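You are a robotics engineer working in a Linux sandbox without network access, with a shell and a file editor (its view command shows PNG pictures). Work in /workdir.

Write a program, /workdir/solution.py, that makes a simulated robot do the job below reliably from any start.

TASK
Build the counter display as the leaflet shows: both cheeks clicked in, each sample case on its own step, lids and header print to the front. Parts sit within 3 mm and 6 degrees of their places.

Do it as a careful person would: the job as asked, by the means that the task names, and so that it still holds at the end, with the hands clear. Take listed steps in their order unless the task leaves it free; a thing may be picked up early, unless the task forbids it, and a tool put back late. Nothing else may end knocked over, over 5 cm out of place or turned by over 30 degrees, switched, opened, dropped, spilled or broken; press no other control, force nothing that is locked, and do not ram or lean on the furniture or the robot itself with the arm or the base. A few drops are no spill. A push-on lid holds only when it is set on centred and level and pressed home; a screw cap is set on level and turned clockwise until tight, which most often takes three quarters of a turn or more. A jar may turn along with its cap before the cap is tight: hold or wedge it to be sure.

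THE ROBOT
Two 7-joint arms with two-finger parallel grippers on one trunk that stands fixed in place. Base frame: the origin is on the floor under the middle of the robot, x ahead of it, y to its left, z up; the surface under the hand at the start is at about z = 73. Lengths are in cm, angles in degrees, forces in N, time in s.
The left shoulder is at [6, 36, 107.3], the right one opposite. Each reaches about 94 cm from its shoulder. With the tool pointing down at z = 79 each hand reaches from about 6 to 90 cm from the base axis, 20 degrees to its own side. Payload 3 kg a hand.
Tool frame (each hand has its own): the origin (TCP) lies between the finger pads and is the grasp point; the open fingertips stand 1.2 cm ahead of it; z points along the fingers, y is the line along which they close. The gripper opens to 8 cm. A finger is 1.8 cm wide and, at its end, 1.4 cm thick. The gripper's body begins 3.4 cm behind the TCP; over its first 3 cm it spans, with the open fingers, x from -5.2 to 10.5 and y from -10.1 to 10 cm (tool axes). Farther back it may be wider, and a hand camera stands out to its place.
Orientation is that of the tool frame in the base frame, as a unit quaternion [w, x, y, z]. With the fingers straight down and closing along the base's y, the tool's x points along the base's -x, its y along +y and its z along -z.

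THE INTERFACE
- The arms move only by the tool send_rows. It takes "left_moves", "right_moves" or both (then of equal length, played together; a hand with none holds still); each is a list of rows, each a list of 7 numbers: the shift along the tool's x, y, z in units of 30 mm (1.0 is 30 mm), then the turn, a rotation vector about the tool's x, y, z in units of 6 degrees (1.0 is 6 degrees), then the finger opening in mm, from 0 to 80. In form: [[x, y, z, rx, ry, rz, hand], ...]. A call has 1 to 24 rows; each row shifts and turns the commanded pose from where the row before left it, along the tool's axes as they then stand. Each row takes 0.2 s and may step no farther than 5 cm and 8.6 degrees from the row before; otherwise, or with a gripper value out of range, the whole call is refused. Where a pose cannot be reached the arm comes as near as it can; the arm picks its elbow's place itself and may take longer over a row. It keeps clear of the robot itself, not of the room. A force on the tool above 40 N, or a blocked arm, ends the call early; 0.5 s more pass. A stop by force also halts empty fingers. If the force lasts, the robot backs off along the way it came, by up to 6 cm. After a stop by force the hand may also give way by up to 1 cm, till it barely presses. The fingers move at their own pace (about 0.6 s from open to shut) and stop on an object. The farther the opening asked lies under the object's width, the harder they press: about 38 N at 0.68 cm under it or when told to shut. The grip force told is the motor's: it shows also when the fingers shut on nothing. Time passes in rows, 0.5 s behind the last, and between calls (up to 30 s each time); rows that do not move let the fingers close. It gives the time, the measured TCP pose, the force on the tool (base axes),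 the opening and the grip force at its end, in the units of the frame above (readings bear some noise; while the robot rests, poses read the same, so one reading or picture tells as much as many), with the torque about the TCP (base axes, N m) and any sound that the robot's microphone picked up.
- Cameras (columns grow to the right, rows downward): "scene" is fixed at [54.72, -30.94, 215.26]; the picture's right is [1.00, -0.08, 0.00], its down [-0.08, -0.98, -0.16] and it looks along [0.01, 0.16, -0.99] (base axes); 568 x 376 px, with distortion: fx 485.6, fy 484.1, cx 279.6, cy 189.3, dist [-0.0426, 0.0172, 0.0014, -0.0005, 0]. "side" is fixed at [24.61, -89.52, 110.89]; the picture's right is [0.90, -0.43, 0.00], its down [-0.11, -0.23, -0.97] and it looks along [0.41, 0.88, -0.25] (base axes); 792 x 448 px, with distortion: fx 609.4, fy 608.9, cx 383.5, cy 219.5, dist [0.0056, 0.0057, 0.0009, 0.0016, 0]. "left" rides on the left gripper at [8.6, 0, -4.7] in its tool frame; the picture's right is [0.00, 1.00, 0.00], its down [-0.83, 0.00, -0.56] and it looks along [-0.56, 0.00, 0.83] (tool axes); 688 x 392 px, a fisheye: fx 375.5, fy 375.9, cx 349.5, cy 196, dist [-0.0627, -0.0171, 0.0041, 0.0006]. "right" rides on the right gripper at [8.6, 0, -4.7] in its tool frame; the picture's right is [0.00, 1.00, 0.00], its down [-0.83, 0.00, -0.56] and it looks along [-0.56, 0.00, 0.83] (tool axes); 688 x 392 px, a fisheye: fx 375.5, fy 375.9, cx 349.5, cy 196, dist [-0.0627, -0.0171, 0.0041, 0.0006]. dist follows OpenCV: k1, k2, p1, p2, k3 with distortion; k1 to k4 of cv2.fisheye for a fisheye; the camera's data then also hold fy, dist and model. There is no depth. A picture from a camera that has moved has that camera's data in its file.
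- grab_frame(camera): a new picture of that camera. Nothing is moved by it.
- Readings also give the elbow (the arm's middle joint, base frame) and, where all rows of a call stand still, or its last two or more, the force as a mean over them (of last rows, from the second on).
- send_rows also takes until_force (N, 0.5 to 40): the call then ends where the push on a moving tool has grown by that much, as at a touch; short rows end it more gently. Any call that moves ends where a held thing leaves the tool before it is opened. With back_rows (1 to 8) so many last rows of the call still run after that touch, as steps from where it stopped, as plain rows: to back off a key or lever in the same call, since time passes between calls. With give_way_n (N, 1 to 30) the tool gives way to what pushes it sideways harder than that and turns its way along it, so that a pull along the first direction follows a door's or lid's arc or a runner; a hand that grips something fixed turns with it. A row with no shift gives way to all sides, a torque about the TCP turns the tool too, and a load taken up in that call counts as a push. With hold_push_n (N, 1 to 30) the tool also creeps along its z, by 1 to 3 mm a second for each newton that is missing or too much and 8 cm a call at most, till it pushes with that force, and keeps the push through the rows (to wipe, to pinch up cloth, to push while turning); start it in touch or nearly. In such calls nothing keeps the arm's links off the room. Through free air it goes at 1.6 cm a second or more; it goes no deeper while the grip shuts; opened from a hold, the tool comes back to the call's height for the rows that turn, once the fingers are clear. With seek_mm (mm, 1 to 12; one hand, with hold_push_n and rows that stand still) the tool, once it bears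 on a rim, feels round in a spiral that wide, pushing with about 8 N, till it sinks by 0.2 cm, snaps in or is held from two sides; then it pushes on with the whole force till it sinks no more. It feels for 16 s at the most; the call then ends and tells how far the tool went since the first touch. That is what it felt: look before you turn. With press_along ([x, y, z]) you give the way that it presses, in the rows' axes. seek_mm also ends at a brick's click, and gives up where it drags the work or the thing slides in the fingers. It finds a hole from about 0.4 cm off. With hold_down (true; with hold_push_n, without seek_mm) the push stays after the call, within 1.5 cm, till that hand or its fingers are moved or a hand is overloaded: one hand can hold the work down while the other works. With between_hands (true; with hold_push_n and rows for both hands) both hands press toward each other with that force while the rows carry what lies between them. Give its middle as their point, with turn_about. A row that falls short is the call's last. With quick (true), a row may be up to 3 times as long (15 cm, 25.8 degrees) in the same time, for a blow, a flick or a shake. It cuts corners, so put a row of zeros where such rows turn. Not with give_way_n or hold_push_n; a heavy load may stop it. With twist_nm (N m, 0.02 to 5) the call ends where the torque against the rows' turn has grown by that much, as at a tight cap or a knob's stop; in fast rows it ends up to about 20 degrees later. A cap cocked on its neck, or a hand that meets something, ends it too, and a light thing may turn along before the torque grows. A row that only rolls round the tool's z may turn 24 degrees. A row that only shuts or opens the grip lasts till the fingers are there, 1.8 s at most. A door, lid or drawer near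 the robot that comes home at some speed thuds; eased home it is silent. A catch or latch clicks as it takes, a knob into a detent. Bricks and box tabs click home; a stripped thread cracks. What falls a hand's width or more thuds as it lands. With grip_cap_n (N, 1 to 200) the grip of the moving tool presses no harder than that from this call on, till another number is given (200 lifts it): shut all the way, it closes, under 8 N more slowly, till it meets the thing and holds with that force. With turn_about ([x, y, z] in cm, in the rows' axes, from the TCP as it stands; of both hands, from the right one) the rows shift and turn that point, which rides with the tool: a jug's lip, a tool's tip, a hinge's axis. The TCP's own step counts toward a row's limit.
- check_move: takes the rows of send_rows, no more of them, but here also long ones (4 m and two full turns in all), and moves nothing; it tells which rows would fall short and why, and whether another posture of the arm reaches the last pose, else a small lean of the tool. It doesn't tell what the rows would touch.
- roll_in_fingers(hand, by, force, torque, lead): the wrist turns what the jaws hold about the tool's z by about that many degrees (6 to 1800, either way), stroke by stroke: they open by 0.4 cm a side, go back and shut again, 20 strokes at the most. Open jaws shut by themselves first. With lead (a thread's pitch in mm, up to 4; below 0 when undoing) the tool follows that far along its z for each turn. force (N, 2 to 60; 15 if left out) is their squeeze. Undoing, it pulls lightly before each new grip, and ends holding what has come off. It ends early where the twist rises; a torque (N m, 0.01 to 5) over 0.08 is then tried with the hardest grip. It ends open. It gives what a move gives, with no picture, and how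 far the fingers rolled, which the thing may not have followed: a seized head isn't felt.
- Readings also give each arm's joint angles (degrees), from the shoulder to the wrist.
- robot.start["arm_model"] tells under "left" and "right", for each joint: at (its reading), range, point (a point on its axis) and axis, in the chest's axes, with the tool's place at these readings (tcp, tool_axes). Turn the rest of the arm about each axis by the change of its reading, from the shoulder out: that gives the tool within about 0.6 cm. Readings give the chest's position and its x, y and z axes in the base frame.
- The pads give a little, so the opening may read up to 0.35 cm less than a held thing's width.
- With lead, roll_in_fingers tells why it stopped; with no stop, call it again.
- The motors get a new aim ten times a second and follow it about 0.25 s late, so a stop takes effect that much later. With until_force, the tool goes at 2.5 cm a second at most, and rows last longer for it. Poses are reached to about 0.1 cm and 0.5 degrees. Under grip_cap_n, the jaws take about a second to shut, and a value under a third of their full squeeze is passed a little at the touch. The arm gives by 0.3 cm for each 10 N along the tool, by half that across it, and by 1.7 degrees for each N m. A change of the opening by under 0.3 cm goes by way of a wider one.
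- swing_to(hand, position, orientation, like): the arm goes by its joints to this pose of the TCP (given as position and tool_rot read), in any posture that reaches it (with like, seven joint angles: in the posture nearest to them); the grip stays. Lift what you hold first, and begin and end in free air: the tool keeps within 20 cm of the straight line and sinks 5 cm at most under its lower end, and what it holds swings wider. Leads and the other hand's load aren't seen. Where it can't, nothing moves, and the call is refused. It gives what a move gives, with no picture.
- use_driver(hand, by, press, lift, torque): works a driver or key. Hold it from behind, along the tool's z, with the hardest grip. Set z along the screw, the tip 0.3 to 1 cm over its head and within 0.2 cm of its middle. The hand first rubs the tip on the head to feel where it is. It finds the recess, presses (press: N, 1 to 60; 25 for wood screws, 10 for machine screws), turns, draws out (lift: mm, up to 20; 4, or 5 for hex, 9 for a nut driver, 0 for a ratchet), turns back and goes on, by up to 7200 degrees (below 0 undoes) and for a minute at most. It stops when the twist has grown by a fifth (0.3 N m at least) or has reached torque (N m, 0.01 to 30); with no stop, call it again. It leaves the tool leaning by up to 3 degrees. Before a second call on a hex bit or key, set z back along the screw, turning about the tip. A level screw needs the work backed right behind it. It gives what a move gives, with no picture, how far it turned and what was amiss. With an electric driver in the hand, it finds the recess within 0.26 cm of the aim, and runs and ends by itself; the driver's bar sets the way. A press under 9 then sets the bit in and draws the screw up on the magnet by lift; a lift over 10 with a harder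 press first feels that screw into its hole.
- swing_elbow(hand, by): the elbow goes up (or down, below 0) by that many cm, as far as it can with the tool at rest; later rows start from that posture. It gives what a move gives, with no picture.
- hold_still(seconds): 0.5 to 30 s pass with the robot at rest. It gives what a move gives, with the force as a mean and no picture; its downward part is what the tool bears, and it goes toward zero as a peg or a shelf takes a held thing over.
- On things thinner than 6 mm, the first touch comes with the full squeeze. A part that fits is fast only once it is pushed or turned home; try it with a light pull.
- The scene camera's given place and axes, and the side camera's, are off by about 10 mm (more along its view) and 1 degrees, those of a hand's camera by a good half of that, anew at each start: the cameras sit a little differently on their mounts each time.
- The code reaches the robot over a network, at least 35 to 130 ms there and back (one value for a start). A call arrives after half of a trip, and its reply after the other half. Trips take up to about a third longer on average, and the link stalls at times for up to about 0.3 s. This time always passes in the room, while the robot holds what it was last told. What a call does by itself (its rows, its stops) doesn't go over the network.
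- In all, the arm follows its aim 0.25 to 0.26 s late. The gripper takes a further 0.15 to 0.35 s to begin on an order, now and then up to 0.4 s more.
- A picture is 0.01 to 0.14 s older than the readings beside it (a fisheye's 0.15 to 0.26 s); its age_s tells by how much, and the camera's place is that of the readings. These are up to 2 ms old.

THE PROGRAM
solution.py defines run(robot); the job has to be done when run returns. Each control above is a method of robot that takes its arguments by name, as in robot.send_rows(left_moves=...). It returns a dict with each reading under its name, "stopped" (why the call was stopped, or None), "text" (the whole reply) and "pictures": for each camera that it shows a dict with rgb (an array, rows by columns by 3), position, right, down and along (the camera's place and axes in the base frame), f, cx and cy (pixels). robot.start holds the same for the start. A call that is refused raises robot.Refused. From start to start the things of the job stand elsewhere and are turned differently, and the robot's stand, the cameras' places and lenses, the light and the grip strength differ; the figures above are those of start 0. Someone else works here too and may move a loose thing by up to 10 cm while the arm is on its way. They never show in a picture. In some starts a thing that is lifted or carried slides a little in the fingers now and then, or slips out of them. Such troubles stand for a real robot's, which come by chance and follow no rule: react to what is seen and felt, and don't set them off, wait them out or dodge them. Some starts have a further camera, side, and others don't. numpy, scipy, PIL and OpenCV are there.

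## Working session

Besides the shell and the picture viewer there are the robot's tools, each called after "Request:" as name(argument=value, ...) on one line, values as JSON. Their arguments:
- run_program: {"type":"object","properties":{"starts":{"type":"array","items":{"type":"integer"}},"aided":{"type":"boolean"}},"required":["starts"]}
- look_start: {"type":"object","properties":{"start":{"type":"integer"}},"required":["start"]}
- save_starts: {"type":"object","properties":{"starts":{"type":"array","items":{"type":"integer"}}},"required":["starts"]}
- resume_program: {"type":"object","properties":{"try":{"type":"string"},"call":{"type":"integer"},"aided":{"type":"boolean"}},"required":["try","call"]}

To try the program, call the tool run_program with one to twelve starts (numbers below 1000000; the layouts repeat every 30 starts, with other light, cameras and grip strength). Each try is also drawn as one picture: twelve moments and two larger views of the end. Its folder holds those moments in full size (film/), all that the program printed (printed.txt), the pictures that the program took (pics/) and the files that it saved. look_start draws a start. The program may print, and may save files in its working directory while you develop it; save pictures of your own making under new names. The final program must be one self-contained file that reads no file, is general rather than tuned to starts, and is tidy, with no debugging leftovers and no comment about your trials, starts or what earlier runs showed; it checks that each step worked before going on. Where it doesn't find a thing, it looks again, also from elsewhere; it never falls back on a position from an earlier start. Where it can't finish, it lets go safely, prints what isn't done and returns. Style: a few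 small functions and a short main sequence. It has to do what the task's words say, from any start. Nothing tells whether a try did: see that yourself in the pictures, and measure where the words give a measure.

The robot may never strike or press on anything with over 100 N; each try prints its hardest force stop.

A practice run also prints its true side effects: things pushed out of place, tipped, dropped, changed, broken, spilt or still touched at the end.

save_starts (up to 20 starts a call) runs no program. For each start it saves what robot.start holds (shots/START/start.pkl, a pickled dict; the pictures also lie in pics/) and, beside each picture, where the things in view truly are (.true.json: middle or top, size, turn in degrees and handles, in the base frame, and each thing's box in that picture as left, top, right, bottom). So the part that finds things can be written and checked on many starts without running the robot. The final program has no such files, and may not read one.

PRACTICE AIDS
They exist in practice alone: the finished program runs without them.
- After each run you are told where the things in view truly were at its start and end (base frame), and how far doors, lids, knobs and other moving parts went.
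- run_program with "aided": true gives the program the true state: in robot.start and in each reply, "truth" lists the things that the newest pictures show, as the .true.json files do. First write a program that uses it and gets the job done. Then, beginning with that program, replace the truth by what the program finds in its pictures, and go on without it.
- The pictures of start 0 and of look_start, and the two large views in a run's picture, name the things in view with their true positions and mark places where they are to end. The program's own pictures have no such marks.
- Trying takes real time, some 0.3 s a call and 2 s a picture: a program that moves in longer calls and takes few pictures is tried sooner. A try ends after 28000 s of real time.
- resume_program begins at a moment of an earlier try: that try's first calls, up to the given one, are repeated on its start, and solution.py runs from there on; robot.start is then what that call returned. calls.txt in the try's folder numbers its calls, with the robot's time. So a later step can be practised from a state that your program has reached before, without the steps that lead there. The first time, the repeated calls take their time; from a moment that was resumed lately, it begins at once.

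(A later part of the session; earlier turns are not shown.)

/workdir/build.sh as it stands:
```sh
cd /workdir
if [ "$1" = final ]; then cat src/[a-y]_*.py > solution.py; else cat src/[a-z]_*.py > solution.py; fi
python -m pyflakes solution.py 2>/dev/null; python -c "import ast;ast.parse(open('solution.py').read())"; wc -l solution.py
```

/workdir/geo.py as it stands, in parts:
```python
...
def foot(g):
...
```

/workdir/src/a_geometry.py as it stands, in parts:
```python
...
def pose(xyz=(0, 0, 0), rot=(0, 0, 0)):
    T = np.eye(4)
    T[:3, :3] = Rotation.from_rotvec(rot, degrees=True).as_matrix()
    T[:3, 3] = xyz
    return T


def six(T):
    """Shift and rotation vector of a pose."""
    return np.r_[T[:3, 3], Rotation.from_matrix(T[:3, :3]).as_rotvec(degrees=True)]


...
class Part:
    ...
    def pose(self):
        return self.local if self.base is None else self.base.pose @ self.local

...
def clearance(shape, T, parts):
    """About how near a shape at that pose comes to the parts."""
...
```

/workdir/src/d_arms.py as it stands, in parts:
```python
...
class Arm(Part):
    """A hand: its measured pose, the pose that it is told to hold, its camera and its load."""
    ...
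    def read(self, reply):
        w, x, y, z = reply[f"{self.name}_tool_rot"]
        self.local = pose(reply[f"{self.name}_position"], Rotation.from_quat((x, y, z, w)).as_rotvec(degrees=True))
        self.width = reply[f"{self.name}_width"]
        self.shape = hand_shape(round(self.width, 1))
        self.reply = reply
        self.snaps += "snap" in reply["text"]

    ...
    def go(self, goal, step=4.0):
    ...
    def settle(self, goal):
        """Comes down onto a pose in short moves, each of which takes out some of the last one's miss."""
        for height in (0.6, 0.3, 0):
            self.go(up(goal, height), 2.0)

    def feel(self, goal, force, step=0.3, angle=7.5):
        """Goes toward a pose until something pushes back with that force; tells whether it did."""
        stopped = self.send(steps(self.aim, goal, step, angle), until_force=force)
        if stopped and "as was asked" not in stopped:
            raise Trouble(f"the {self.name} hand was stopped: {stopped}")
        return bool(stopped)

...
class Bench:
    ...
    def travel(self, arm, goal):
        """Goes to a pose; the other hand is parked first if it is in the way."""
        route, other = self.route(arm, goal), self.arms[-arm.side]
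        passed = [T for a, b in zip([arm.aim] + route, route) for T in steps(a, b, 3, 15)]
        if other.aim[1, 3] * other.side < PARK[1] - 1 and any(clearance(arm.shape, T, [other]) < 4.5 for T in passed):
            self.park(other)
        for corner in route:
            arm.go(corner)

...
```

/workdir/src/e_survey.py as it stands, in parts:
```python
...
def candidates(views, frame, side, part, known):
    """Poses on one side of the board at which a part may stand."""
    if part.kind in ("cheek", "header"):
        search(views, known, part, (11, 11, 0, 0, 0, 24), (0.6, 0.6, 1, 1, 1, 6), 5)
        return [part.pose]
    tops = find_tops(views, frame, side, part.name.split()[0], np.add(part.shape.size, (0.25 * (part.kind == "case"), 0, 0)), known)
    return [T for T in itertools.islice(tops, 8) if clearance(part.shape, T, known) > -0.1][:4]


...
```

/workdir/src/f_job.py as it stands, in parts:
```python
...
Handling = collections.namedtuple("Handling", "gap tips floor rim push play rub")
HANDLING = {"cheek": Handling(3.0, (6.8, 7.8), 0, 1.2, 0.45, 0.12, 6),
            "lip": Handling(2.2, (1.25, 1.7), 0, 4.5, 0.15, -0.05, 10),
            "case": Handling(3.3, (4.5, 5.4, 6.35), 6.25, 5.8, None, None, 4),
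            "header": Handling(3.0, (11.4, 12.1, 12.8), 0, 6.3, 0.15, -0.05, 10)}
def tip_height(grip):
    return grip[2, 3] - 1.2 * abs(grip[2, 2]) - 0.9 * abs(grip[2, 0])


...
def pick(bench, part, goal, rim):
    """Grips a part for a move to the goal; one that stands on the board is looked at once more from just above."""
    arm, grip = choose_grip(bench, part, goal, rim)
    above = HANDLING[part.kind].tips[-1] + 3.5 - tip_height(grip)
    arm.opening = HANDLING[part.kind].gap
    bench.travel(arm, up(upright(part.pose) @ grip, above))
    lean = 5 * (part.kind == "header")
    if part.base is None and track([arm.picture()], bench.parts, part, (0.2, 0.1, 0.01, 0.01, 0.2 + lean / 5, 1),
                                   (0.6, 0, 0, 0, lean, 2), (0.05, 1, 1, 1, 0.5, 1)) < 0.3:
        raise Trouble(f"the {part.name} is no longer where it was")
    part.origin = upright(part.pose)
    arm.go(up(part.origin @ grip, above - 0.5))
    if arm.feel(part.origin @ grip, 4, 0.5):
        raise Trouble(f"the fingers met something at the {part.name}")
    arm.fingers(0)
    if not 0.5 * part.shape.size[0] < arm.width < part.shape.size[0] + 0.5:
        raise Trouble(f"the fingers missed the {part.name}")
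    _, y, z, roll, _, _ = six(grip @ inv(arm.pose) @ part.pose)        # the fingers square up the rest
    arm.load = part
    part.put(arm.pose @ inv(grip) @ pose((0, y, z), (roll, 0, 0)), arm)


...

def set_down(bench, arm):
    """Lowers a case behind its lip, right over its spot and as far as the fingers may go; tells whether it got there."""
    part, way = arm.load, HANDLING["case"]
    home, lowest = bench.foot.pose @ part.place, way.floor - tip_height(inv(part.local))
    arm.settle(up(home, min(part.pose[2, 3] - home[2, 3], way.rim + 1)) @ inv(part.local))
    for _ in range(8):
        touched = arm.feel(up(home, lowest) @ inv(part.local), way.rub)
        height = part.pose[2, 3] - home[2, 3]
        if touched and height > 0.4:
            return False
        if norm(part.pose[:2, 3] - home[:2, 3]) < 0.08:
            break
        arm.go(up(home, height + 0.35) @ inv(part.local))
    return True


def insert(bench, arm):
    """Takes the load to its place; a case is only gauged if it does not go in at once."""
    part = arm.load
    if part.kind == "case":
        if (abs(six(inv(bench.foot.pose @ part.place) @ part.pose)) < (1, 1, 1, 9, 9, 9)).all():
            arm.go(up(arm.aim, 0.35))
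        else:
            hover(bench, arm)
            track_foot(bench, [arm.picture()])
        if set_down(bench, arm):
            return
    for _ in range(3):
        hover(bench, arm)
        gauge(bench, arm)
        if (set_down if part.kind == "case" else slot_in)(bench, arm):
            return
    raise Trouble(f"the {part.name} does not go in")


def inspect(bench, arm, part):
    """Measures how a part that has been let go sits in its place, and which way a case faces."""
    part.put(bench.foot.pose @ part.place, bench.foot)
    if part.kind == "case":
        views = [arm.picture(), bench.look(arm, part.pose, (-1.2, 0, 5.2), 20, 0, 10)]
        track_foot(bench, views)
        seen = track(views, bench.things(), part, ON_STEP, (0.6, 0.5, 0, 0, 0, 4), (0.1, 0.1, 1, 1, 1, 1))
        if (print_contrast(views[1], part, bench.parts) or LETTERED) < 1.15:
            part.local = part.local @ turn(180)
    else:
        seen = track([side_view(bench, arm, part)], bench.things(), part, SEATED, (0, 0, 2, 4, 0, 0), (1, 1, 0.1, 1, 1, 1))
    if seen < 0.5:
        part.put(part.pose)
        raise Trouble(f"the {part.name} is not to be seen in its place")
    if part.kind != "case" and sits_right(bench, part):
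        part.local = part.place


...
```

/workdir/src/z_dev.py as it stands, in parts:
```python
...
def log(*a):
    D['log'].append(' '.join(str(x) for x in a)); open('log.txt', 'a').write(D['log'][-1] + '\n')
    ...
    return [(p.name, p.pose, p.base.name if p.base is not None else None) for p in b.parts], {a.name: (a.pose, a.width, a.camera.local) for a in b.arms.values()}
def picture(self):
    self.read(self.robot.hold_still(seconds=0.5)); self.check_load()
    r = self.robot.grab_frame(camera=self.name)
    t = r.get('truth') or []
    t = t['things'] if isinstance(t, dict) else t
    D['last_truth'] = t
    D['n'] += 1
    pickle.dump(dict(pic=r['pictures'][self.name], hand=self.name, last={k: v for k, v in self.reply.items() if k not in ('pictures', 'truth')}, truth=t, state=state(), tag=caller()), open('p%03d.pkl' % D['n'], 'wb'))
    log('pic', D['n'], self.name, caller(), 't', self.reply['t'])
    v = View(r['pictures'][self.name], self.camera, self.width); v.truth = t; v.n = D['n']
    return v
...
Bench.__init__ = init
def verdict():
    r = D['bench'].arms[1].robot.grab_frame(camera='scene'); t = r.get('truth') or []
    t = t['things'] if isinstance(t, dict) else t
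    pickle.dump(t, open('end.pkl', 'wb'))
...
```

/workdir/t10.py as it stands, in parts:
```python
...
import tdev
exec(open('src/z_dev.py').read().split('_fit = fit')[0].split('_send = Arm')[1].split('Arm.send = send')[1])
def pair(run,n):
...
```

```bash
cd /workdir && cp -r src old/src011 && python - <<'E'
import re
def sub(f,a,b,c=1):
    s=open(f).read(); assert s.count(a)>=1,(f,a); open(f,'w').write(s.replace(a,b,c))
J='src/f_job.py'; A='src/d_arms.py'; S='src/e_survey.py'
sub(J,'Handling(2.2, (1.25, 1.7)','Handling(2.2, (1.6,)')
sub(J,'Handling(3.3, (4.5, 5.4, 6.35), 6.25, 5.8, None, None, 4)','Handling(3.3, (4.5, 5.4, 6.35), 6.25, 5.8, 0.65, 0.35, 4)')
sub(J,'(0.05, 1, 1, 1, 0.5, 1)) < 0.3:','(0.05, 1, 1, 1, 0.5, 1)) < 0.45:')
sub(J,'    if seen < 0.5:\n','    if seen < (0.4 if part.kind == "case" else 0.62):\n')
s=open(J).read()
a=s.index('def set_down'); b=s.index('def insert')
s=s[:a]+'''def set_down(bench, arm):
    """Lowers a case behind its lip as far as the fingers may go and centres it from a cheek; tells whether it got there."""
    part, way = arm.load, HANDLING["case"]
    home, lowest = bench.foot.pose @ part.place, way.floor - tip_height(inv(part.local))

    def hand(y, height):
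        return home @ pose((0, y, height)) @ inv(part.local)

    def offset():
        return six(inv(home) @ part.pose)[:3]

    arm.settle(hand(0, min(offset()[2], way.rim + 1)))
    if arm.feel(hand(0, max(lowest, 0.5)), way.rub):
        return False
    arm.feel(hand(arm.side * way.push, max(lowest, 0.5)), 2.5, 0.08)
    middle = offset()[1] - arm.side * way.play
    for _ in range(8):
        arm.go(hand(middle, max(lowest, 0.5)))
        if norm(offset()[:2] - (0, middle)) < 0.07:
            break
    if lowest < 0.5:
        arm.feel(hand(middle, lowest), way.rub, 0.15)
    return True


'''+s[b:]
open(J,'w').write(s)
sub(A,'''    def picture(self):''','''    def raise_elbow(self):
        """Brings up an elbow that has drifted sideways, toward the end of the shoulder's range."""
        if abs(self.reply[f"{self.name}_joint angles"][0]) > 50:
            self.read(self.robot.swing_elbow(hand=self.name, by=30))
            self.aim = self.pose

    def picture(self):''')
sub(A,'''        route, other = self.route(arm, goal), self.arms[-arm.side]
''','''        if not arm.load:
            arm.raise_elbow()
        route, other = self.route(arm, goal), self.arms[-arm.side]
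''')
sub(S,'''if clearance(part.shape, T, known) > -0.1][:4]''','''if clearance(part.shape, T, known) > -0.1
            and all(norm(T[:3, 3] - other.pose[:3, 3]) > 1.5 for other in known)][:4]''')
s=open('src/z_dev.py').read()
s=s.replace("def verdict():","""_re = Arm.raise_elbow
def raise_elbow(self):
    j, T = self.reply[self.name + '_joint angles'], self.pose
    _re(self)
    if self.reply[self.name + '_joint angles'] is not j: log('ELBOW', self.name, np.array(j), np.array(self.reply[self.name + '_joint angles']), six(inv(T) @ self.pose))
Arm.raise_elbow = raise_elbow
def verdict():""")
open('src/z_dev.py','w').write(s)
E
sh build.sh
```

```text
1244 solution.py
```

Request:
run_program(starts=[6,18,19,20,21,24,25,26,27,29,11,12], aided=true)

```text
start 6: the program ran to its end; ended at 852 s after 569 calls; force stops 0; side effects: none; picture: runs/013_start6/film.png
truly, at the start (base frame, cm): display lip middle [58.3, 23.0, 76.1], turned -90.0 degrees; display lip middle [62.9, 23.0, 76.1], turned -90.0 degrees; display lip middle [67.5, 23.0, 76.1], turned -90.0 degrees; display lip middle [72.1, 23.0, 76.1], turned -90.0 degrees; display lip middle [76.7, 23.0, 76.1], turned -90.0 degrees; black sample case middle [70.5, -32.5, 78.2], turned -88.0 degrees; red sample case middle [82.7, -32.8, 78.2], turned -92.0 degrees; yellow sample case middle [64.4, -32.2, 78.2], turned -88.0 degrees; green sample case middle [76.6, -32.4, 78.2], turned -92.0 degrees; blue sample case middle [58.3, -32.9, 78.2], turned -88.0 degrees; header card middle [82.1, 23.0, 81.8], turned -90.0 degrees; left cheek middle [71.8, 9.8, 82.0], turned -90.0 degrees; right cheek middle [71.8, -18.8, 82.0], turned -90.0 degrees; stepped display foot middle [72.8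, -4.5, 79.1], turned -90.0 degrees; display kit board middle [70.8, -4.5, 74.8], turned -90.0 degrees
truly, at the end (base frame, cm): display lip middle [78.1, -3.8, 85.9], turned -89.0 degrees; display lip middle [74.2, -4.0, 83.9], turned -89.0 degrees; display lip middle [70.2, -4.0, 81.9], turned -89.0 degrees; display lip middle [66.2, -4.0, 79.9], turned -89.0 degrees; display lip middle [62.2, -4.0, 77.9], turned -89.0 degrees; black sample case middle [64.3, -3.8, 80.0], turned -89.0 degrees; red sample case middle [68.2, -3.8, 82.0], turned -90.0 degrees; yellow sample case middle [72.3, -4.0, 84.0], turned -89.0 degrees; green sample case middle [76.3, -4.0, 86.0], turned -89.0 degrees; blue sample case middle [80.0, -3.8, 88.0], turned -89.0 degrees; header card middle [82.2, -3.8, 91.6], turned -89.0 degrees; left cheek middle [72.2, 2.9, 82.6], turned -90.0 degrees; right cheek middle [72.3, -10.7, 82.6], turned -89.0 degrees; reject base with a missing corner middle [42.0, 66.0, 86.1], turned 98.0 degrees; ribbed case lid middle [27.0, 69.0, 86.4], turned -7.0 degrees
t 849.5 pics 93 cpu 123 | pic 93

start 18: the program ran to its end; ended at 1107 s after 687 calls; force stops 0; side effects: none; picture: runs/013_start18/film.png
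truly, at the start (base frame, cm): display lip middle [43.3, 28.0, 76.1], turned -90.0 degrees; display lip middle [47.9, 28.0, 76.1], turned -90.0 degrees; display lip middle [52.5, 28.0, 76.1], turned -90.0 degrees; display lip middle [57.1, 28.0, 76.1], turned -90.0 degrees; display lip middle [61.7, 28.0, 76.1], turned -90.0 degrees; black sample case middle [55.5, -27.5, 78.2], turned -88.0 degrees; red sample case middle [68.8, -30.7, 78.2], turned -81.0 degrees; yellow sample case middle [49.4, -27.2, 78.2], turned -88.0 degrees; green sample case middle [60.1, -29.5, 78.2], turned 85.0 degrees; blue sample case middle [43.3, -27.9, 78.2], turned -88.0 degrees; header card middle [67.1, 28.0, 81.8], turned -90.0 degrees; left cheek middle [56.8, 14.8, 82.0], turned -90.0 degrees; right cheek middle [56.8, -13.8, 82.0], turned -90.0 degrees; stepped display foot middle [57.8, 0.5, 79.1], turned -90.0 degrees; display kit board middle [55.8, 0.5, 74.8], turned -90.0 degrees
truly, at the end (base frame, cm): display lip middle [63.5, 0.6, 85.9], turned -90.0 degrees; display lip middle [55.4, 0.6, 81.9], turned -90.0 degrees; display lip middle [51.4, 0.6, 79.9], turned -90.0 degrees; display lip middle [47.4, 0.5, 77.9], turned -90.0 degrees; display lip middle [59.5, 0.6, 83.9], turned -90.0 degrees; black sample case middle [49.5, 0.5, 80.0], turned -90.0 degrees; red sample case middle [65.6, -32.7, 75.4], turned -91.0 degrees; yellow sample case middle [49.4, -27.2, 78.2], turned -88.0 degrees; green sample case middle [59.7, -29.4, 78.2], turned 88.0 degrees; blue sample case middle [43.3, -27.9, 78.2], turned -88.0 degrees; header card middle [67.3, 20.5, 81.8], turned -90.0 degrees; left cheek middle [57.5, 7.4, 82.6], turned -90.0 degrees; right cheek middle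 [57.5, -6.2, 82.6], turned -90.0 degrees; reject base with a missing corner middle [27.0, 71.0, 86.1], turned 98.0 degrees
no hand can take the clear lip to its place | pic 31
no hand can take the clear lip to its place | pic 36
no hand can take the clear lip to its place | pic 41
no hand can take the clear lip to its place | pic 46
no hand can take the clear lip to its place | pic 51
no hand can take the clear lip to its place | pic 71
the red case slipped out of the right hand | pic 93
the red case was not found | pic 98
the red case was not found | pic 101
the red case was not found | pic 104
the red case was not found | pic 109
the red case was not found | pic 112
the red case was not found | pic 115
the red case was not found | pic 120
the red case was not found | pic 123
the red case was not found | pic 126
the red case was not found | pic 131
the red case was not found | pic 134
the red case was not found | pic 137
the red case was not found | pic 142
the red case was not found | pic 145
the red case was not found | pic 148
the red case was not found | pic 153
the face of the red case cannot be seen | pic 157
the red case is no longer where it was | pic 158
the red case is no longer where it was | pic 159
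Stopped: the red case could not be put in.  Not in place: red case, yellow case, green case, blue case, header | pic 159
t 1104.1 pics 159 cpu 165 | pic 159

start 19: the program ran to its end; ended at 983 s after 613 calls; force stops 0; side effects: none; picture: runs/013_start19/film.png
truly, at the start (base frame, cm): display lip middle [48.3, 18.0, 76.1], turned -90.0 degrees; display lip middle [52.9, 18.0, 76.1], turned -90.0 degrees; display lip middle [57.5, 18.0, 76.1], turned -90.0 degrees; display lip middle [62.1, 18.0, 76.1], turned -90.0 degrees; display lip middle [66.7, 18.0, 76.1], turned -90.0 degrees; black sample case middle [60.5, -37.5, 78.2], turned -88.0 degrees; red sample case middle [72.7, -37.8, 78.2], turned -92.0 degrees; yellow sample case middle [54.4, -37.2, 78.2], turned -88.0 degrees; green sample case middle [66.6, -37.4, 78.2], turned -92.0 degrees; blue sample case middle [48.3, -37.9, 78.2], turned -88.0 degrees; header card middle [72.1, 18.0, 81.8], turned -90.0 degrees; left cheek middle [61.8, 4.8, 82.0], turned -90.0 degrees; right cheek middle [61.8, -23.8, 82.0], turned -90.0 degrees; stepped display foot middle [62.8, -9.5, 79.1], turned -90.0 degrees; display kit board middle [60.8, -9.5, 74.8], turned -90.0 degrees; leaflet middle [93.7, -2.4, 86.3], turned -97.0 degrees
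truly, at the end (base frame, cm): display lip middle [68.7, -9.5, 85.9], turned -90.0 degrees; display lip middle [64.7, -9.6, 83.9], turned -90.0 degrees; display lip middle [60.6, -9.6, 81.9], turned -90.0 degrees; display lip middle [56.7, -9.6, 79.9], turned -90.0 degrees; display lip middle [52.7, -9.6, 77.9], turned -90.0 degrees; black sample case middle [54.6, -9.5, 80.0], turned -88.0 degrees; red sample case middle [58.6, -9.5, 82.0], turned -90.0 degrees; yellow sample case middle [62.7, -9.5, 84.0], turned -90.0 degrees; green sample case middle [66.7, -9.6, 86.0], turned -89.0 degrees; blue sample case middle [70.5, -9.6, 88.0], turned -90.0 degrees; header card middle [72.6, -9.6, 91.6], turned -90.0 degrees; left cheek middle [62.7, -2.8, 82.6], turned -90.0 degrees; right cheek middle [62.7, -16.4, 82.6], turned -90.0 degrees; reject base with a missing corner middle [32.0, 61.0, 86.1], turned 98.0 degrees; ribbed case lid middle [17.0, 64.0, 86.4], turned -7.0 degrees; card case middle [17.0, 64.0, 86.1], turned -7.0 degrees
the right cheek slipped out of the right hand | pic 28
the clear lip slipped out of the left hand | pic 57
t 980.3 pics 107 cpu 130 | pic 107

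start 20: the program ran to its end; ended at 816 s after 518 calls; force stops 0; side effects: none; picture: runs/013_start20/film.png
truly, at the start (base frame, cm): display lip middle [58.3, 18.0, 76.1], turned -90.0 degrees; display lip middle [62.9, 18.0, 76.1], turned -90.0 degrees; display lip middle [67.5, 18.0, 76.1], turned -90.0 degrees; display lip middle [72.1, 18.0, 76.1], turned -90.0 degrees; display lip middle [76.7, 18.0, 76.1], turned -90.0 degrees; black sample case middle [70.5, -37.5, 78.2], turned -88.0 degrees; red sample case middle [82.7, -37.8, 78.2], turned -92.0 degrees; yellow sample case middle [64.4, -37.2, 78.2], turned -88.0 degrees; green sample case middle [76.6, -37.4, 78.2], turned -92.0 degrees; blue sample case middle [58.3, -37.9, 78.2], turned -88.0 degrees; header card middle [82.1, 18.0, 81.8], turned -90.0 degrees; left cheek middle [71.8, 4.8, 82.0], turned -90.0 degrees; right cheek middle [71.8, -23.8, 82.0], turned -90.0 degrees
truly, at the end (base frame, cm): display lip middle [78.7, -9.8, 85.9], turned -91.0 degrees; display lip middle [74.7, -9.6, 83.9], turned -91.0 degrees; display lip middle [70.8, -9.5, 81.9], turned -91.0 degrees; display lip middle [66.7, -9.4, 79.9], turned -91.0 degrees; display lip middle [62.7, -9.3, 77.9], turned -91.0 degrees; black sample case middle [64.8, -9.4, 80.0], turned -91.0 degrees; red sample case middle [68.8, -9.5, 82.0], turned -91.0 degrees; yellow sample case middle [72.8, -9.5, 84.0], turned -91.0 degrees; green sample case middle [76.7, -9.6, 86.0], turned -92.0 degrees; blue sample case middle [80.8, -9.8, 88.0], turned -92.0 degrees; header card middle [82.7, -9.8, 91.6], turned -91.0 degrees; left cheek middle [72.9, -2.8, 82.6], turned -91.0 degrees; right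 cheek middle [72.6, -16.4, 82.6], turned -91.0 degrees; reject base with a missing corner middle [42.0, 61.0, 86.1], turned 98.0 degrees; ribbed case lid middle [27.0, 64.0, 86.4], turned -7.0 degrees; card case middle [27.0, 64.0, 86.1], turned -7.0 degrees
t 813.4 pics 91 cpu 111 | pic 91

start 21: the program ran to its end; ended at 769 s after 516 calls; force stops 0; side effects: none; picture: runs/013_start21/film.png
truly, at the start (base frame, cm): display lip middle [58.3, 23.0, 76.1], turned -90.0 degrees; display lip middle [62.9, 23.0, 76.1], turned -90.0 degrees; display lip middle [67.5, 23.0, 76.1], turned -90.0 degrees; display lip middle [72.1, 23.0, 76.1], turned -90.0 degrees; display lip middle [76.7, 23.0, 76.1], turned -90.0 degrees; black sample case middle [70.5, -32.5, 78.2], turned -88.0 degrees; red sample case middle [82.7, -32.8, 78.2], turned -92.0 degrees; yellow sample case middle [64.4, -32.2, 78.2], turned -88.0 degrees; green sample case middle [76.6, -32.4, 78.2], turned -92.0 degrees; blue sample case middle [58.3, -32.9, 78.2], turned -88.0 degrees; header card middle [82.1, 23.0, 81.8], turned -90.0 degrees; left cheek middle [71.8, 9.8, 82.0], turned -90.0 degrees; right cheek middle [71.8, -18.8, 82.0], turned -90.0 degrees; stepped display foot middle [72.8, -4.5, 79.1], turned -90.0 degrees; display kit board middle [70.8, -4.5, 74.8], turned -90.0 degrees
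truly, at the end (base frame, cm): display lip middle [78.7, -4.3, 85.9], turned -90.0 degrees; display lip middle [74.7, -4.3, 83.9], turned -90.0 degrees; display lip middle [70.7, -4.4, 81.9], turned -90.0 degrees; display lip middle [66.6, -4.5, 79.9], turned -89.0 degrees; display lip middle [62.6, -4.4, 77.9], turned -89.0 degrees; black sample case middle [64.8, -4.4, 80.0], turned -89.0 degrees; red sample case middle [68.7, -4.5, 82.0], turned -90.0 degrees; yellow sample case middle [72.6, -4.4, 84.0], turned -90.0 degrees; green sample case middle [76.8, -4.3, 86.0], turned -90.0 degrees; blue sample case middle [80.7, -4.2, 88.0], turned -90.0 degrees; header card middle [82.6, -4.3, 91.6], turned -90.0 degrees; left cheek middle [72.6, 2.4, 82.6], turned -90.0 degrees; right cheek middle [72.7, -11.2, 82.6], turned -89.0 degrees; reject base with a missing corner middle [42.0, 66.0, 86.1], turned 98.0 degrees; ribbed case lid middle [27.0, 69.0, 86.4], turned -7.0 degrees; card case middle [27.0, 69.0, 86.1], turned -7.0 degrees
t 765.8 pics 89 cpu 106 | pic 89

start 24: the program ran to its end; ended at 799 s after 536 calls; force stops 0; side effects: none; picture: runs/013_start24/film.png
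truly, at the start (base frame, cm): display lip middle [48.3, 23.0, 76.1], turned -90.0 degrees; display lip middle [52.9, 23.0, 76.1], turned -90.0 degrees; display lip middle [57.5, 23.0, 76.1], turned -90.0 degrees; display lip middle [62.1, 23.0, 76.1], turned -90.0 degrees; display lip middle [66.7, 23.0, 76.1], turned -90.0 degrees; black sample case middle [60.5, -32.5, 78.2], turned -88.0 degrees; red sample case middle [72.7, -32.9, 78.2], turned -92.0 degrees; yellow sample case middle [55.5, -31.7, 78.2], turned -87.0 degrees; green sample case middle [66.6, -32.4, 78.2], turned -92.0 degrees; blue sample case middle [48.3, -32.9, 78.2], turned -88.0 degrees; header card middle [72.1, 23.0, 81.8], turned -90.0 degrees; left cheek middle [61.8, 9.8, 82.0], turned -90.0 degrees; right cheek middle [61.8, -18.8, 82.0], turned -90.0 degrees; stepped display foot middle [62.8, -4.5, 79.1], turned -90.0 degrees; display kit board middle [60.8, -4.5, 74.8], turned -90.0 degrees; leaflet middle [91.0, -8.1, 86.3], turned -95.0 degrees
truly, at the end (base frame, cm): display lip middle [68.6, -4.0, 85.9], turned -90.0 degrees; display lip middle [64.7, -4.1, 83.9], turned -90.0 degrees; display lip middle [60.6, -4.0, 81.9], turned -90.0 degrees; display lip middle [56.7, -4.0, 79.9], turned -90.0 degrees; display lip middle [52.6, -4.0, 77.9], turned -90.0 degrees; black sample case middle [54.8, -4.0, 80.0], turned -90.0 degrees; red sample case middle [58.7, -4.0, 82.0], turned -90.0 degrees; yellow sample case middle [62.8, -4.2, 84.0], turned -90.0 degrees; green sample case middle [66.5, -4.2, 86.0], turned -90.0 degrees; blue sample case middle [70.6, -4.0, 88.0], turned -90.0 degrees; header card middle [72.6, -4.2, 91.6], turned -90.0 degrees; left cheek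 middle [62.8, 2.8, 82.6], turned -90.0 degrees; right cheek middle [62.7, -10.8, 82.6], turned -90.0 degrees; reject base with a missing corner middle [32.0, 66.0, 86.1], turned 98.0 degrees
t 796.5 pics 93 cpu 108 | pic 93

start 25: the program ran to its end; ended at 773 s after 522 calls; force stops 0; side effects: none; picture: runs/013_start25/film.png
truly, at the start (base frame, cm): display lip middle [48.3, 28.0, 76.1], turned -90.0 degrees; display lip middle [52.9, 28.0, 76.1], turned -90.0 degrees; display lip middle [57.5, 28.0, 76.1], turned -90.0 degrees; display lip middle [62.1, 28.0, 76.1], turned -90.0 degrees; display lip middle [66.7, 28.0, 76.1], turned -90.0 degrees; black sample case middle [60.5, -27.5, 78.2], turned -88.0 degrees; red sample case middle [72.7, -27.8, 78.2], turned -92.0 degrees; yellow sample case middle [54.4, -27.2, 78.2], turned -88.0 degrees; green sample case middle [66.6, -27.4, 78.2], turned -92.0 degrees; blue sample case middle [48.3, -27.9, 78.2], turned -88.0 degrees; header card middle [72.1, 28.0, 81.8], turned -90.0 degrees; left cheek middle [61.8, 14.8, 82.0], turned -90.0 degrees; right cheek middle [61.8, -13.8, 82.0], turned -90.0 degrees; stepped display foot middle [62.8, 0.5, 79.1], turned -90.0 degrees; display kit board middle [60.8, 0.5, 74.8], turned -90.0 degrees
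truly, at the end (base frame, cm): display lip middle [69.0, 0.6, 85.9], turned -90.0 degrees; display lip middle [65.0, 0.7, 83.9], turned -90.0 degrees; display lip middle [61.0, 0.7, 81.9], turned -90.0 degrees; display lip middle [57.0, 0.7, 79.9], turned -90.0 degrees; display lip middle [53.0, 0.7, 77.9], turned -90.0 degrees; black sample case middle [55.0, 0.7, 80.0], turned -90.0 degrees; red sample case middle [59.0, 0.4, 82.0], turned -91.0 degrees; yellow sample case middle [63.1, 0.7, 84.0], turned -90.0 degrees; green sample case middle [67.0, 0.7, 86.0], turned -90.0 degrees; blue sample case middle [71.0, 0.5, 88.0], turned -89.0 degrees; header card middle [73.0, 0.7, 91.6], turned -90.0 degrees; left cheek middle [63.0, 7.4, 82.6], turned -90.0 degrees; right cheek middle [63.0, -6.2, 82.6], turned -90.0 degrees; reject base with a missing corner middle [32.0, 71.0, 86.1], turned 98.0 degrees
t 769.6 pics 89 cpu 109 | pic 89

start 26: the program ran to its end; ended at 667 s after 431 calls; force stops 0; side effects: none; picture: runs/013_start26/film.png
truly, at the start (base frame, cm): display lip middle [53.3, 18.0, 76.1], turned -90.0 degrees; display lip middle [57.9, 18.0, 76.1], turned -90.0 degrees; display lip middle [62.5, 18.0, 76.1], turned -90.0 degrees; display lip middle [67.1, 18.0, 76.1], turned -90.0 degrees; display lip middle [71.7, 18.0, 76.1], turned -90.0 degrees; black sample case middle [65.5, -37.5, 78.2], turned -88.0 degrees; red sample case middle [77.7, -37.9, 78.2], turned -92.0 degrees; yellow sample case middle [59.4, -37.2, 78.2], turned -88.0 degrees; green sample case middle [70.0, -40.9, 78.2], turned -94.0 degrees; blue sample case middle [53.3, -37.9, 78.2], turned -88.0 degrees; header card middle [77.1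, 18.0, 81.8], turned -90.0 degrees; left cheek middle [66.8, 4.8, 82.0], turned -90.0 degrees; right cheek middle [66.8, -23.8, 82.0], turned -90.0 degrees; stepped display foot middle [67.8, -9.5, 79.1], turned -90.0 degrees; display kit board middle [65.8, -9.5, 74.8], turned -90.0 degrees
truly, at the end (base frame, cm): display lip middle [53.3, 18.0, 76.1], turned -90.0 degrees; display lip middle [62.7, 9.1, 75.5], turned -75.0 degrees; display lip middle [65.6, -9.3, 81.9], turned -90.0 degrees; display lip middle [61.6, -9.3, 79.9], turned -90.0 degrees; display lip middle [57.5, -9.3, 77.9], turned -90.0 degrees; black sample case middle [65.5, -37.5, 78.2], turned -88.0 degrees; red sample case middle [77.7, -37.9, 78.2], turned -92.0 degrees; yellow sample case middle [59.4, -37.2, 78.2], turned -88.0 degrees; green sample case middle [70.0, -40.9, 78.2], turned -94.0 degrees; blue sample case middle [53.3, -37.9, 78.2], turned -88.0 degrees; header card middle [77.5, 10.5, 81.8], turned -89.0 degrees; left cheek middle [67.6, -2.5, 82.6], turned -90.0 degrees; right cheek middle [67.5, -16.1, 82.6], turned -90.0 degrees; reject base with a missing corner middle [37.0, 61.0, 86.1], turned 98.0 degrees; ribbed case lid middle [22.0, 64.0, 86.4], turned -7.0 degrees; card case middle [22.0, 64.0, 86.1], turned -7.0 degrees
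the clear lip slipped out of the left hand | pic 45
the clear lip was not found | pic 50
the clear lip was not found | pic 53
no hand can take the clear lip to its place | pic 56
the clear lip is no longer where it was | pic 62
the clear lip was not found | pic 67
the clear lip is no longer where it was | pic 71
the clear lip is no longer where it was | pic 77
the clear lip was not found | pic 82
the clear lip is no longer where it was | pic 86
the clear lip was not found | pic 91
the clear lip was not found | pic 94
no hand can take the clear lip to its place | pic 97
Stopped: the clear lip could not be put in.  Not in place: clear lip, clear lip, black case, red case, yellow case, green case, blue case, header | pic 97
t 666.4 pics 97 cpu 80 | pic 97

start 27: the program ran to its end; ended at 912 s after 594 calls; force stops 0; side effects: none; picture: runs/013_start27/film.png
truly, at the start (base frame, cm): display lip middle [53.3, 18.0, 76.1], turned -90.0 degrees; display lip middle [57.9, 18.0, 76.1], turned -90.0 degrees; display lip middle [62.5, 18.0, 76.1], turned -90.0 degrees; display lip middle [67.1, 18.0, 76.1], turned -90.0 degrees; display lip middle [71.7, 18.0, 76.1], turned -90.0 degrees; black sample case middle [65.5, -37.5, 78.2], turned -88.0 degrees; red sample case middle [77.7, -37.8, 78.2], turned -92.0 degrees; yellow sample case middle [59.4, -37.2, 78.2], turned -88.0 degrees; green sample case middle [71.6, -37.4, 78.2], turned -92.0 degrees; blue sample case middle [53.3, -37.9, 78.2], turned -88.0 degrees; header card middle [77.1, 18.0, 81.8], turned -90.0 degrees; left cheek middle [66.8, 4.8, 82.0], turned -90.0 degrees; right cheek middle [66.8, -23.8, 82.0], turned -90.0 degrees; stepped display foot middle [67.8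, -9.5, 79.1], turned -90.0 degrees; display kit board middle [65.8, -9.5, 74.8], turned -90.0 degrees
truly, at the end (base frame, cm): display lip middle [73.8, -9.6, 85.9], turned -90.0 degrees; display lip middle [69.8, -9.7, 83.9], turned -90.0 degrees; display lip middle [65.7, -9.6, 81.9], turned -90.0 degrees; display lip middle [61.8, -9.7, 79.9], turned -90.0 degrees; display lip middle [57.8, -9.7, 77.9], turned -90.0 degrees; black sample case middle [59.7, -9.6, 80.0], turned -90.0 degrees; red sample case middle [63.8, -9.7, 82.0], turned -89.0 degrees; yellow sample case middle [67.7, -9.7, 84.0], turned -90.0 degrees; green sample case middle [71.7, -9.7, 86.0], turned -90.0 degrees; blue sample case middle [75.9, -9.6, 88.0], turned -90.0 degrees; header card middle [77.7, -9.6, 91.6], turned -90.0 degrees; left cheek middle [67.8, -2.9, 82.6], turned -90.0 degrees; right cheek middle [67.8, -16.5, 82.6], turned -90.0 degrees; reject base with a missing corner middle [37.0, 61.0, 86.1], turned 98.0 degrees; ribbed case lid middle [22.0, 64.0, 86.4], turned -7.0 degrees; card case middle [22.0, 64.0, 86.1], turned -7.0 degrees
the green case slipped out of the right hand | pic 77
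t 909.5 pics 102 cpu 125 | pic 102

start 29: the program ran to its end; ended at 927 s after 618 calls; force stops 0; side effects: none; picture: runs/013_start29/film.png
truly, at the start (base frame, cm): display lip middle [53.3, 28.0, 76.1], turned -90.0 degrees; display lip middle [57.9, 28.0, 76.1], turned -90.0 degrees; display lip middle [62.5, 28.0, 76.1], turned -90.0 degrees; display lip middle [67.1, 28.0, 76.1], turned -90.0 degrees; display lip middle [71.7, 28.0, 76.1], turned -90.0 degrees; black sample case middle [65.5, -27.5, 78.2], turned -88.0 degrees; red sample case middle [77.7, -27.8, 78.2], turned -92.0 degrees; yellow sample case middle [59.4, -27.2, 78.2], turned -88.0 degrees; green sample case middle [72.5, -31.0, 78.2], turned 92.0 degrees; blue sample case middle [53.9, -29.1, 78.2], turned -89.0 degrees; header card middle [77.1, 28.0, 81.8], turned -90.0 degrees; left cheek middle [66.8, 14.8, 82.0], turned -90.0 degrees; right cheek middle [66.8, -13.8, 82.0], turned -90.0 degrees; stepped display foot middle [67.8, 0.5, 79.1], turned -90.0 degrees; display kit board middle [65.8, 0.5, 74.8], turned -90.0 degrees
truly, at the end (base frame, cm): display lip middle [73.5, 1.4, 85.9], turned -89.0 degrees; display lip middle [69.5, 1.2, 83.9], turned -89.0 degrees; display lip middle [65.4, 1.3, 81.9], turned -89.0 degrees; display lip middle [61.4, 1.2, 79.9], turned -89.0 degrees; display lip middle [57.4, 1.1, 77.9], turned -89.0 degrees; black sample case middle [59.4, 1.2, 80.0], turned -90.0 degrees; red sample case middle [63.6, 1.2, 82.0], turned -90.0 degrees; yellow sample case middle [67.4, 1.3, 84.0], turned -89.0 degrees; green sample case middle [71.5, 1.3, 86.0], turned -88.0 degrees; blue sample case middle [75.4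, 1.7, 88.0], turned -89.0 degrees; header card middle [77.4, 1.4, 91.6], turned -89.0 degrees; left cheek middle [67.4, 8.0, 82.6], turned -89.0 degrees; right cheek middle [67.6, -5.6, 82.6], turned -89.0 degrees
the fingers met something at the clear lip | pic 34
the header is no longer where it was | pic 97
t 923.7 pics 108 cpu 126 | pic 108

start 11: the program ran to its end; ended at 799 s after 521 calls; force stops 0; side effects: none; picture: runs/013_start11/film.png
truly, at the start (base frame, cm): display lip middle [48.3, 28.0, 76.1], turned -90.0 degrees; display lip middle [52.9, 28.0, 76.1], turned -90.0 degrees; display lip middle [57.5, 28.0, 76.1], turned -90.0 degrees; display lip middle [62.1, 28.0, 76.1], turned -90.0 degrees; display lip middle [66.7, 28.0, 76.1], turned -90.0 degrees; black sample case middle [60.5, -27.5, 78.2], turned -88.0 degrees; red sample case middle [72.7, -27.8, 78.2], turned -92.0 degrees; yellow sample case middle [54.4, -27.2, 78.2], turned -88.0 degrees; green sample case middle [66.6, -27.4, 78.2], turned -92.0 degrees; blue sample case middle [48.3, -27.9, 78.2], turned -88.0 degrees; header card middle [72.1, 28.0, 81.8], turned -90.0 degrees; left cheek middle [61.8, 14.8, 82.0], turned -90.0 degrees; right cheek middle [61.8, -13.8, 82.0], turned -90.0 degrees; stepped display foot middle [62.8, 0.5, 79.1], turned -90.0 degrees; display kit board middle [60.8, 0.5, 74.8], turned -90.0 degrees
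truly, at the end (base frame, cm): display lip middle [68.9, 0.9, 85.9], turned -90.0 degrees; display lip middle [64.9, 0.9, 83.9], turned -90.0 degrees; display lip middle [60.9, 0.8, 81.9], turned -90.0 degrees; display lip middle [56.9, 0.8, 79.9], turned -90.0 degrees; display lip middle [52.9, 0.8, 77.9], turned -90.0 degrees; black sample case middle [55.0, 0.9, 80.0], turned -90.0 degrees; red sample case middle [58.9, 0.7, 82.0], turned -91.0 degrees; yellow sample case middle [63.0, 0.7, 84.0], turned -90.0 degrees; green sample case middle [66.9, 0.9, 86.0], turned -90.0 degrees; blue sample case middle [70.9, 0.9, 88.0], turned -90.0 degrees; header card middle [72.8, 0.8, 91.6], turned -90.0 degrees; left cheek middle [62.9, 7.6, 82.6], turned -90.0 degrees; right cheek middle [62.9, -6.0, 82.6], turned -90.0 degrees; reject base with a missing corner middle [32.0, 71.0, 86.1], turned 98.0 degrees
t 795.6 pics 91 cpu 112 | pic 91

start 12: the program ran to its end; ended at 1130 s after 685 calls; force stops 0; side effects: none; picture: runs/013_start12/film.png
truly, at the start (base frame, cm): display lip middle [53.3, 18.0, 76.1], turned -90.0 degrees; display lip middle [57.9, 18.0, 76.1], turned -90.0 degrees; display lip middle [62.5, 18.0, 76.1], turned -90.0 degrees; display lip middle [67.1, 18.0, 76.1], turned -90.0 degrees; display lip middle [71.7, 18.0, 76.1], turned -90.0 degrees; black sample case middle [65.5, -37.5, 78.2], turned -88.0 degrees; red sample case middle [77.7, -37.8, 78.2], turned -92.0 degrees; yellow sample case middle [59.4, -37.2, 78.2], turned -88.0 degrees; green sample case middle [71.6, -37.4, 78.2], turned -92.0 degrees; blue sample case middle [53.3, -37.9, 78.2], turned -88.0 degrees; header card middle [77.1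, 18.0, 81.8], turned -90.0 degrees; left cheek middle [66.8, 4.8, 82.0], turned -90.0 degrees; right cheek middle [66.8, -23.8, 82.0], turned -90.0 degrees; stepped display foot middle [67.8, -9.5, 79.1], turned -90.0 degrees; display kit board middle [65.8, -9.5, 74.8], turned -90.0 degrees
truly, at the end (base frame, cm): display lip middle [57.8, -9.4, 77.9], turned -90.0 degrees; display lip middle [69.8, -9.4, 83.9], turned -90.0 degrees; display lip middle [65.8, -9.5, 81.9], turned -90.0 degrees; display lip middle [73.8, -9.5, 85.9], turned -90.0 degrees; display lip middle [61.8, -9.5, 79.9], turned -90.0 degrees; black sample case middle [59.8, -9.6, 80.0], turned -90.0 degrees; red sample case middle [63.7, -9.4, 82.0], turned -90.0 degrees; yellow sample case middle [67.9, -9.5, 84.0], turned -90.0 degrees; green sample case middle [71.8, -9.4, 86.0], turned -90.0 degrees; blue sample case middle [75.9, -9.4, 88.0], turned -90.0 degrees; header card middle [77.8, -9.4, 91.6], turned -90.0 degrees; left cheek middle [67.8, -2.7, 82.6], turned -90.0 degrees; right cheek middle [67.9, -16.3, 82.6], turned -90.0 degrees; reject base with a missing corner middle [37.0, 61.0, 86.1], turned 98.0 degrees; ribbed case lid middle [22.0, 64.0, 86.4], turned -7.0 degrees; card case middle [22.0, 64.0, 86.1], turned -7.0 degrees
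no hand can take the clear lip to its place | pic 29
no hand can take the clear lip to its place | pic 34
no hand can take the clear lip to its place | pic 39
the clear lip slipped out of the left hand | pic 50
no hand can take the clear lip to its place | pic 70
t 1127.4 pics 123 cpu 169 | pic 123
```

```bash
cd /workdir && python vd.py '013*'; grep -h ELBOW runs/013_start21/log.txt | head -8; grep -c ELBOW runs/013*/log.txt
```

```text
013_start6 foot [72.2, -3.9] -89 lips 5 dz 0.0 | bla 0.10,0.21  red 0.00,0.17  yel 0.10,-0.07  gre 0.10,-0.11  blu -0.20,0.05
013_start11 foot [62.9, 0.8] -90 lips 5 dz 0.0 | bla 0.10,0.11  red -0.00,-0.12  yel 0.10,-0.15  gre 0.00,0.03  blu 0.00,-0.00
013_start12 foot [67.9, -9.5] -90 lips 5 dz 0.0 | bla -0.10,-0.15  red -0.20,0.06  yel 0.00,-0.03  gre -0.10,0.08  blu -0.00,0.09
013_start18 foot [57.5, 0.6] -90 lips 5 dz 0.0 | bla -0.00,-0.05  red 11.93,-33.33 z-6.6 TILT90!!  yel -8.24,-27.75 z-5.8!!  gre -1.95,-30.00 z-7.8 YAW178!!  blu -22.34,-28.42 z-9.8!!  hea -0.10,19.86 z-9.8!!
013_start19 foot [62.7, -9.6] -90 lips 5 dz 0.0 | bla -0.10,0.11  red -0.10,0.09  yel 0.00,0.08  gre -0.00,-0.04  blu -0.20,-0.06
013_start20 foot [72.8, -9.6] -91 lips 5 dz 0.0 | bla -0.00,-0.03  red -0.00,-0.03  yel -0.00,0.08  gre -0.10,0.08  blu 0.00,-0.01
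013_start21 foot [72.7, -4.4] -90 lips 5 dz 0.0 | bla 0.10,0.04  red -0.00,-0.10  yel -0.10,-0.03  gre 0.10,0.03  blu 0.00,0.10
013_start24 foot [62.7, -4.0] -90 lips 5 dz 0.0 | bla 0.10,0.00  red -0.00,0.01  yel 0.10,-0.18  gre -0.20,-0.17  blu -0.10,0.04
013_start25 foot [63.0, 0.6] -90 lips 5 dz 0.0 | bla -0.00,-0.00  red 0.00,-0.28  yel 0.10,0.04  gre -0.00,0.07  blu 0.00,-0.11
013_start26 foot [67.6, -9.3] -90 lips 3 dz 0.0 | bla 5.90,-28.20 z-1.8!!  red 14.10,-28.60 z-3.8!!  yel -8.20,-27.90 z-5.8!!  gre -1.60,-31.60 z-7.8 YAW-4!!  blu -22.30,-28.60 z-9.8!!  hea -0.10,19.80 z-9.8!!
013_start27 foot [67.8, -9.7] -90 lips 5 dz 0.0 | bla -0.10,0.10  red -0.00,-0.02  yel -0.10,-0.04  gre -0.10,-0.06  blu 0.10,0.02
013_start29 foot [67.5, 1.2] -89 lips 5 dz 0.0 | bla -0.10,0.06  red 0.10,-0.00  yel -0.10,0.04  gre 0.00,-0.01  blu -0.09,0.33!!
ELBOW right [ 50.8 -17.9 -27.9 155.7   0.7  13.6 -19.1] [ 50.8 -17.9 -27.8 155.8   0.7  13.6 -19.1] [ 0.01 -0.01  0.01 -0.04  0.1   0.01]
ELBOW right [ 92.2   8.5 -58.7 144.8  75.3   9.9 -77.7] [ 92.1   8.5 -58.6 144.8  75.2   9.9 -77.6] [-0.01 -0.01  0.01 -0.   -0.   -0.  ]
ELBOW right [ 62.5 -14.8 -40.9 147.6  -0.9  17.1 -19.6] [ 62.4 -14.8 -40.9 147.6  -0.9  17.1 -19.6] [ 0.01 -0.   -0.01 -0.   -0.   -0.  ]
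ELBOW right [ 93.5  -1.2 -66.1 147.7  43.4   7.5 -55.4] [ 93.3  -1.2 -66.  147.7  43.4   7.5 -55.4] [ 0.   -0.02 -0.   -0.   -0.   -0.  ]
ELBOW right [ 68.8 -11.3 -48.  139.7   3.6  21.6 -24.2] [ 68.8 -11.3 -47.9 139.7   3.6  21.6 -24.2] [-0.  0.  0. -0. -0. -0.]
ELBOW right [ 80.4   3.4 -55.9 140.1  43.2  14.6 -55.3] [ 80.3   3.3 -55.8 140.1  43.2  14.6 -55.3] [ 0.   -0.02 -0.   -0.   -0.   -0.  ]
ELBOW right [ 75.7  -5.7 -55.7 131.3  11.9  26.1 -31.1] [ 75.6  -5.7 -55.7 131.3  11.9  26.1 -31.1] [ 0.01 -0.01 -0.   -0.   -0.   -0.  ]
ELBOW right [ 74.4   8.5 -53.2 132.1  44.9  21.4 -56.5] [ 74.2   8.5 -53.1 132.   44.9  21.4 -56.4] [-0.05 -0.05 -0.02 -0.    0.    0.  ]
runs/013_start11/log.txt:8
runs/013_start12/log.txt:5
runs/013_start18/log.txt:26
runs/013_start19/log.txt:3
runs/013_start20/log.txt:4
runs/013_start21/log.txt:12
runs/013_start24/log.txt:8
runs/013_start25/log.txt:16
runs/013_start26/log.txt:9
runs/013_start27/log.txt:1
runs/013_start29/log.txt:18
runs/013_start6/log.txt:11
```

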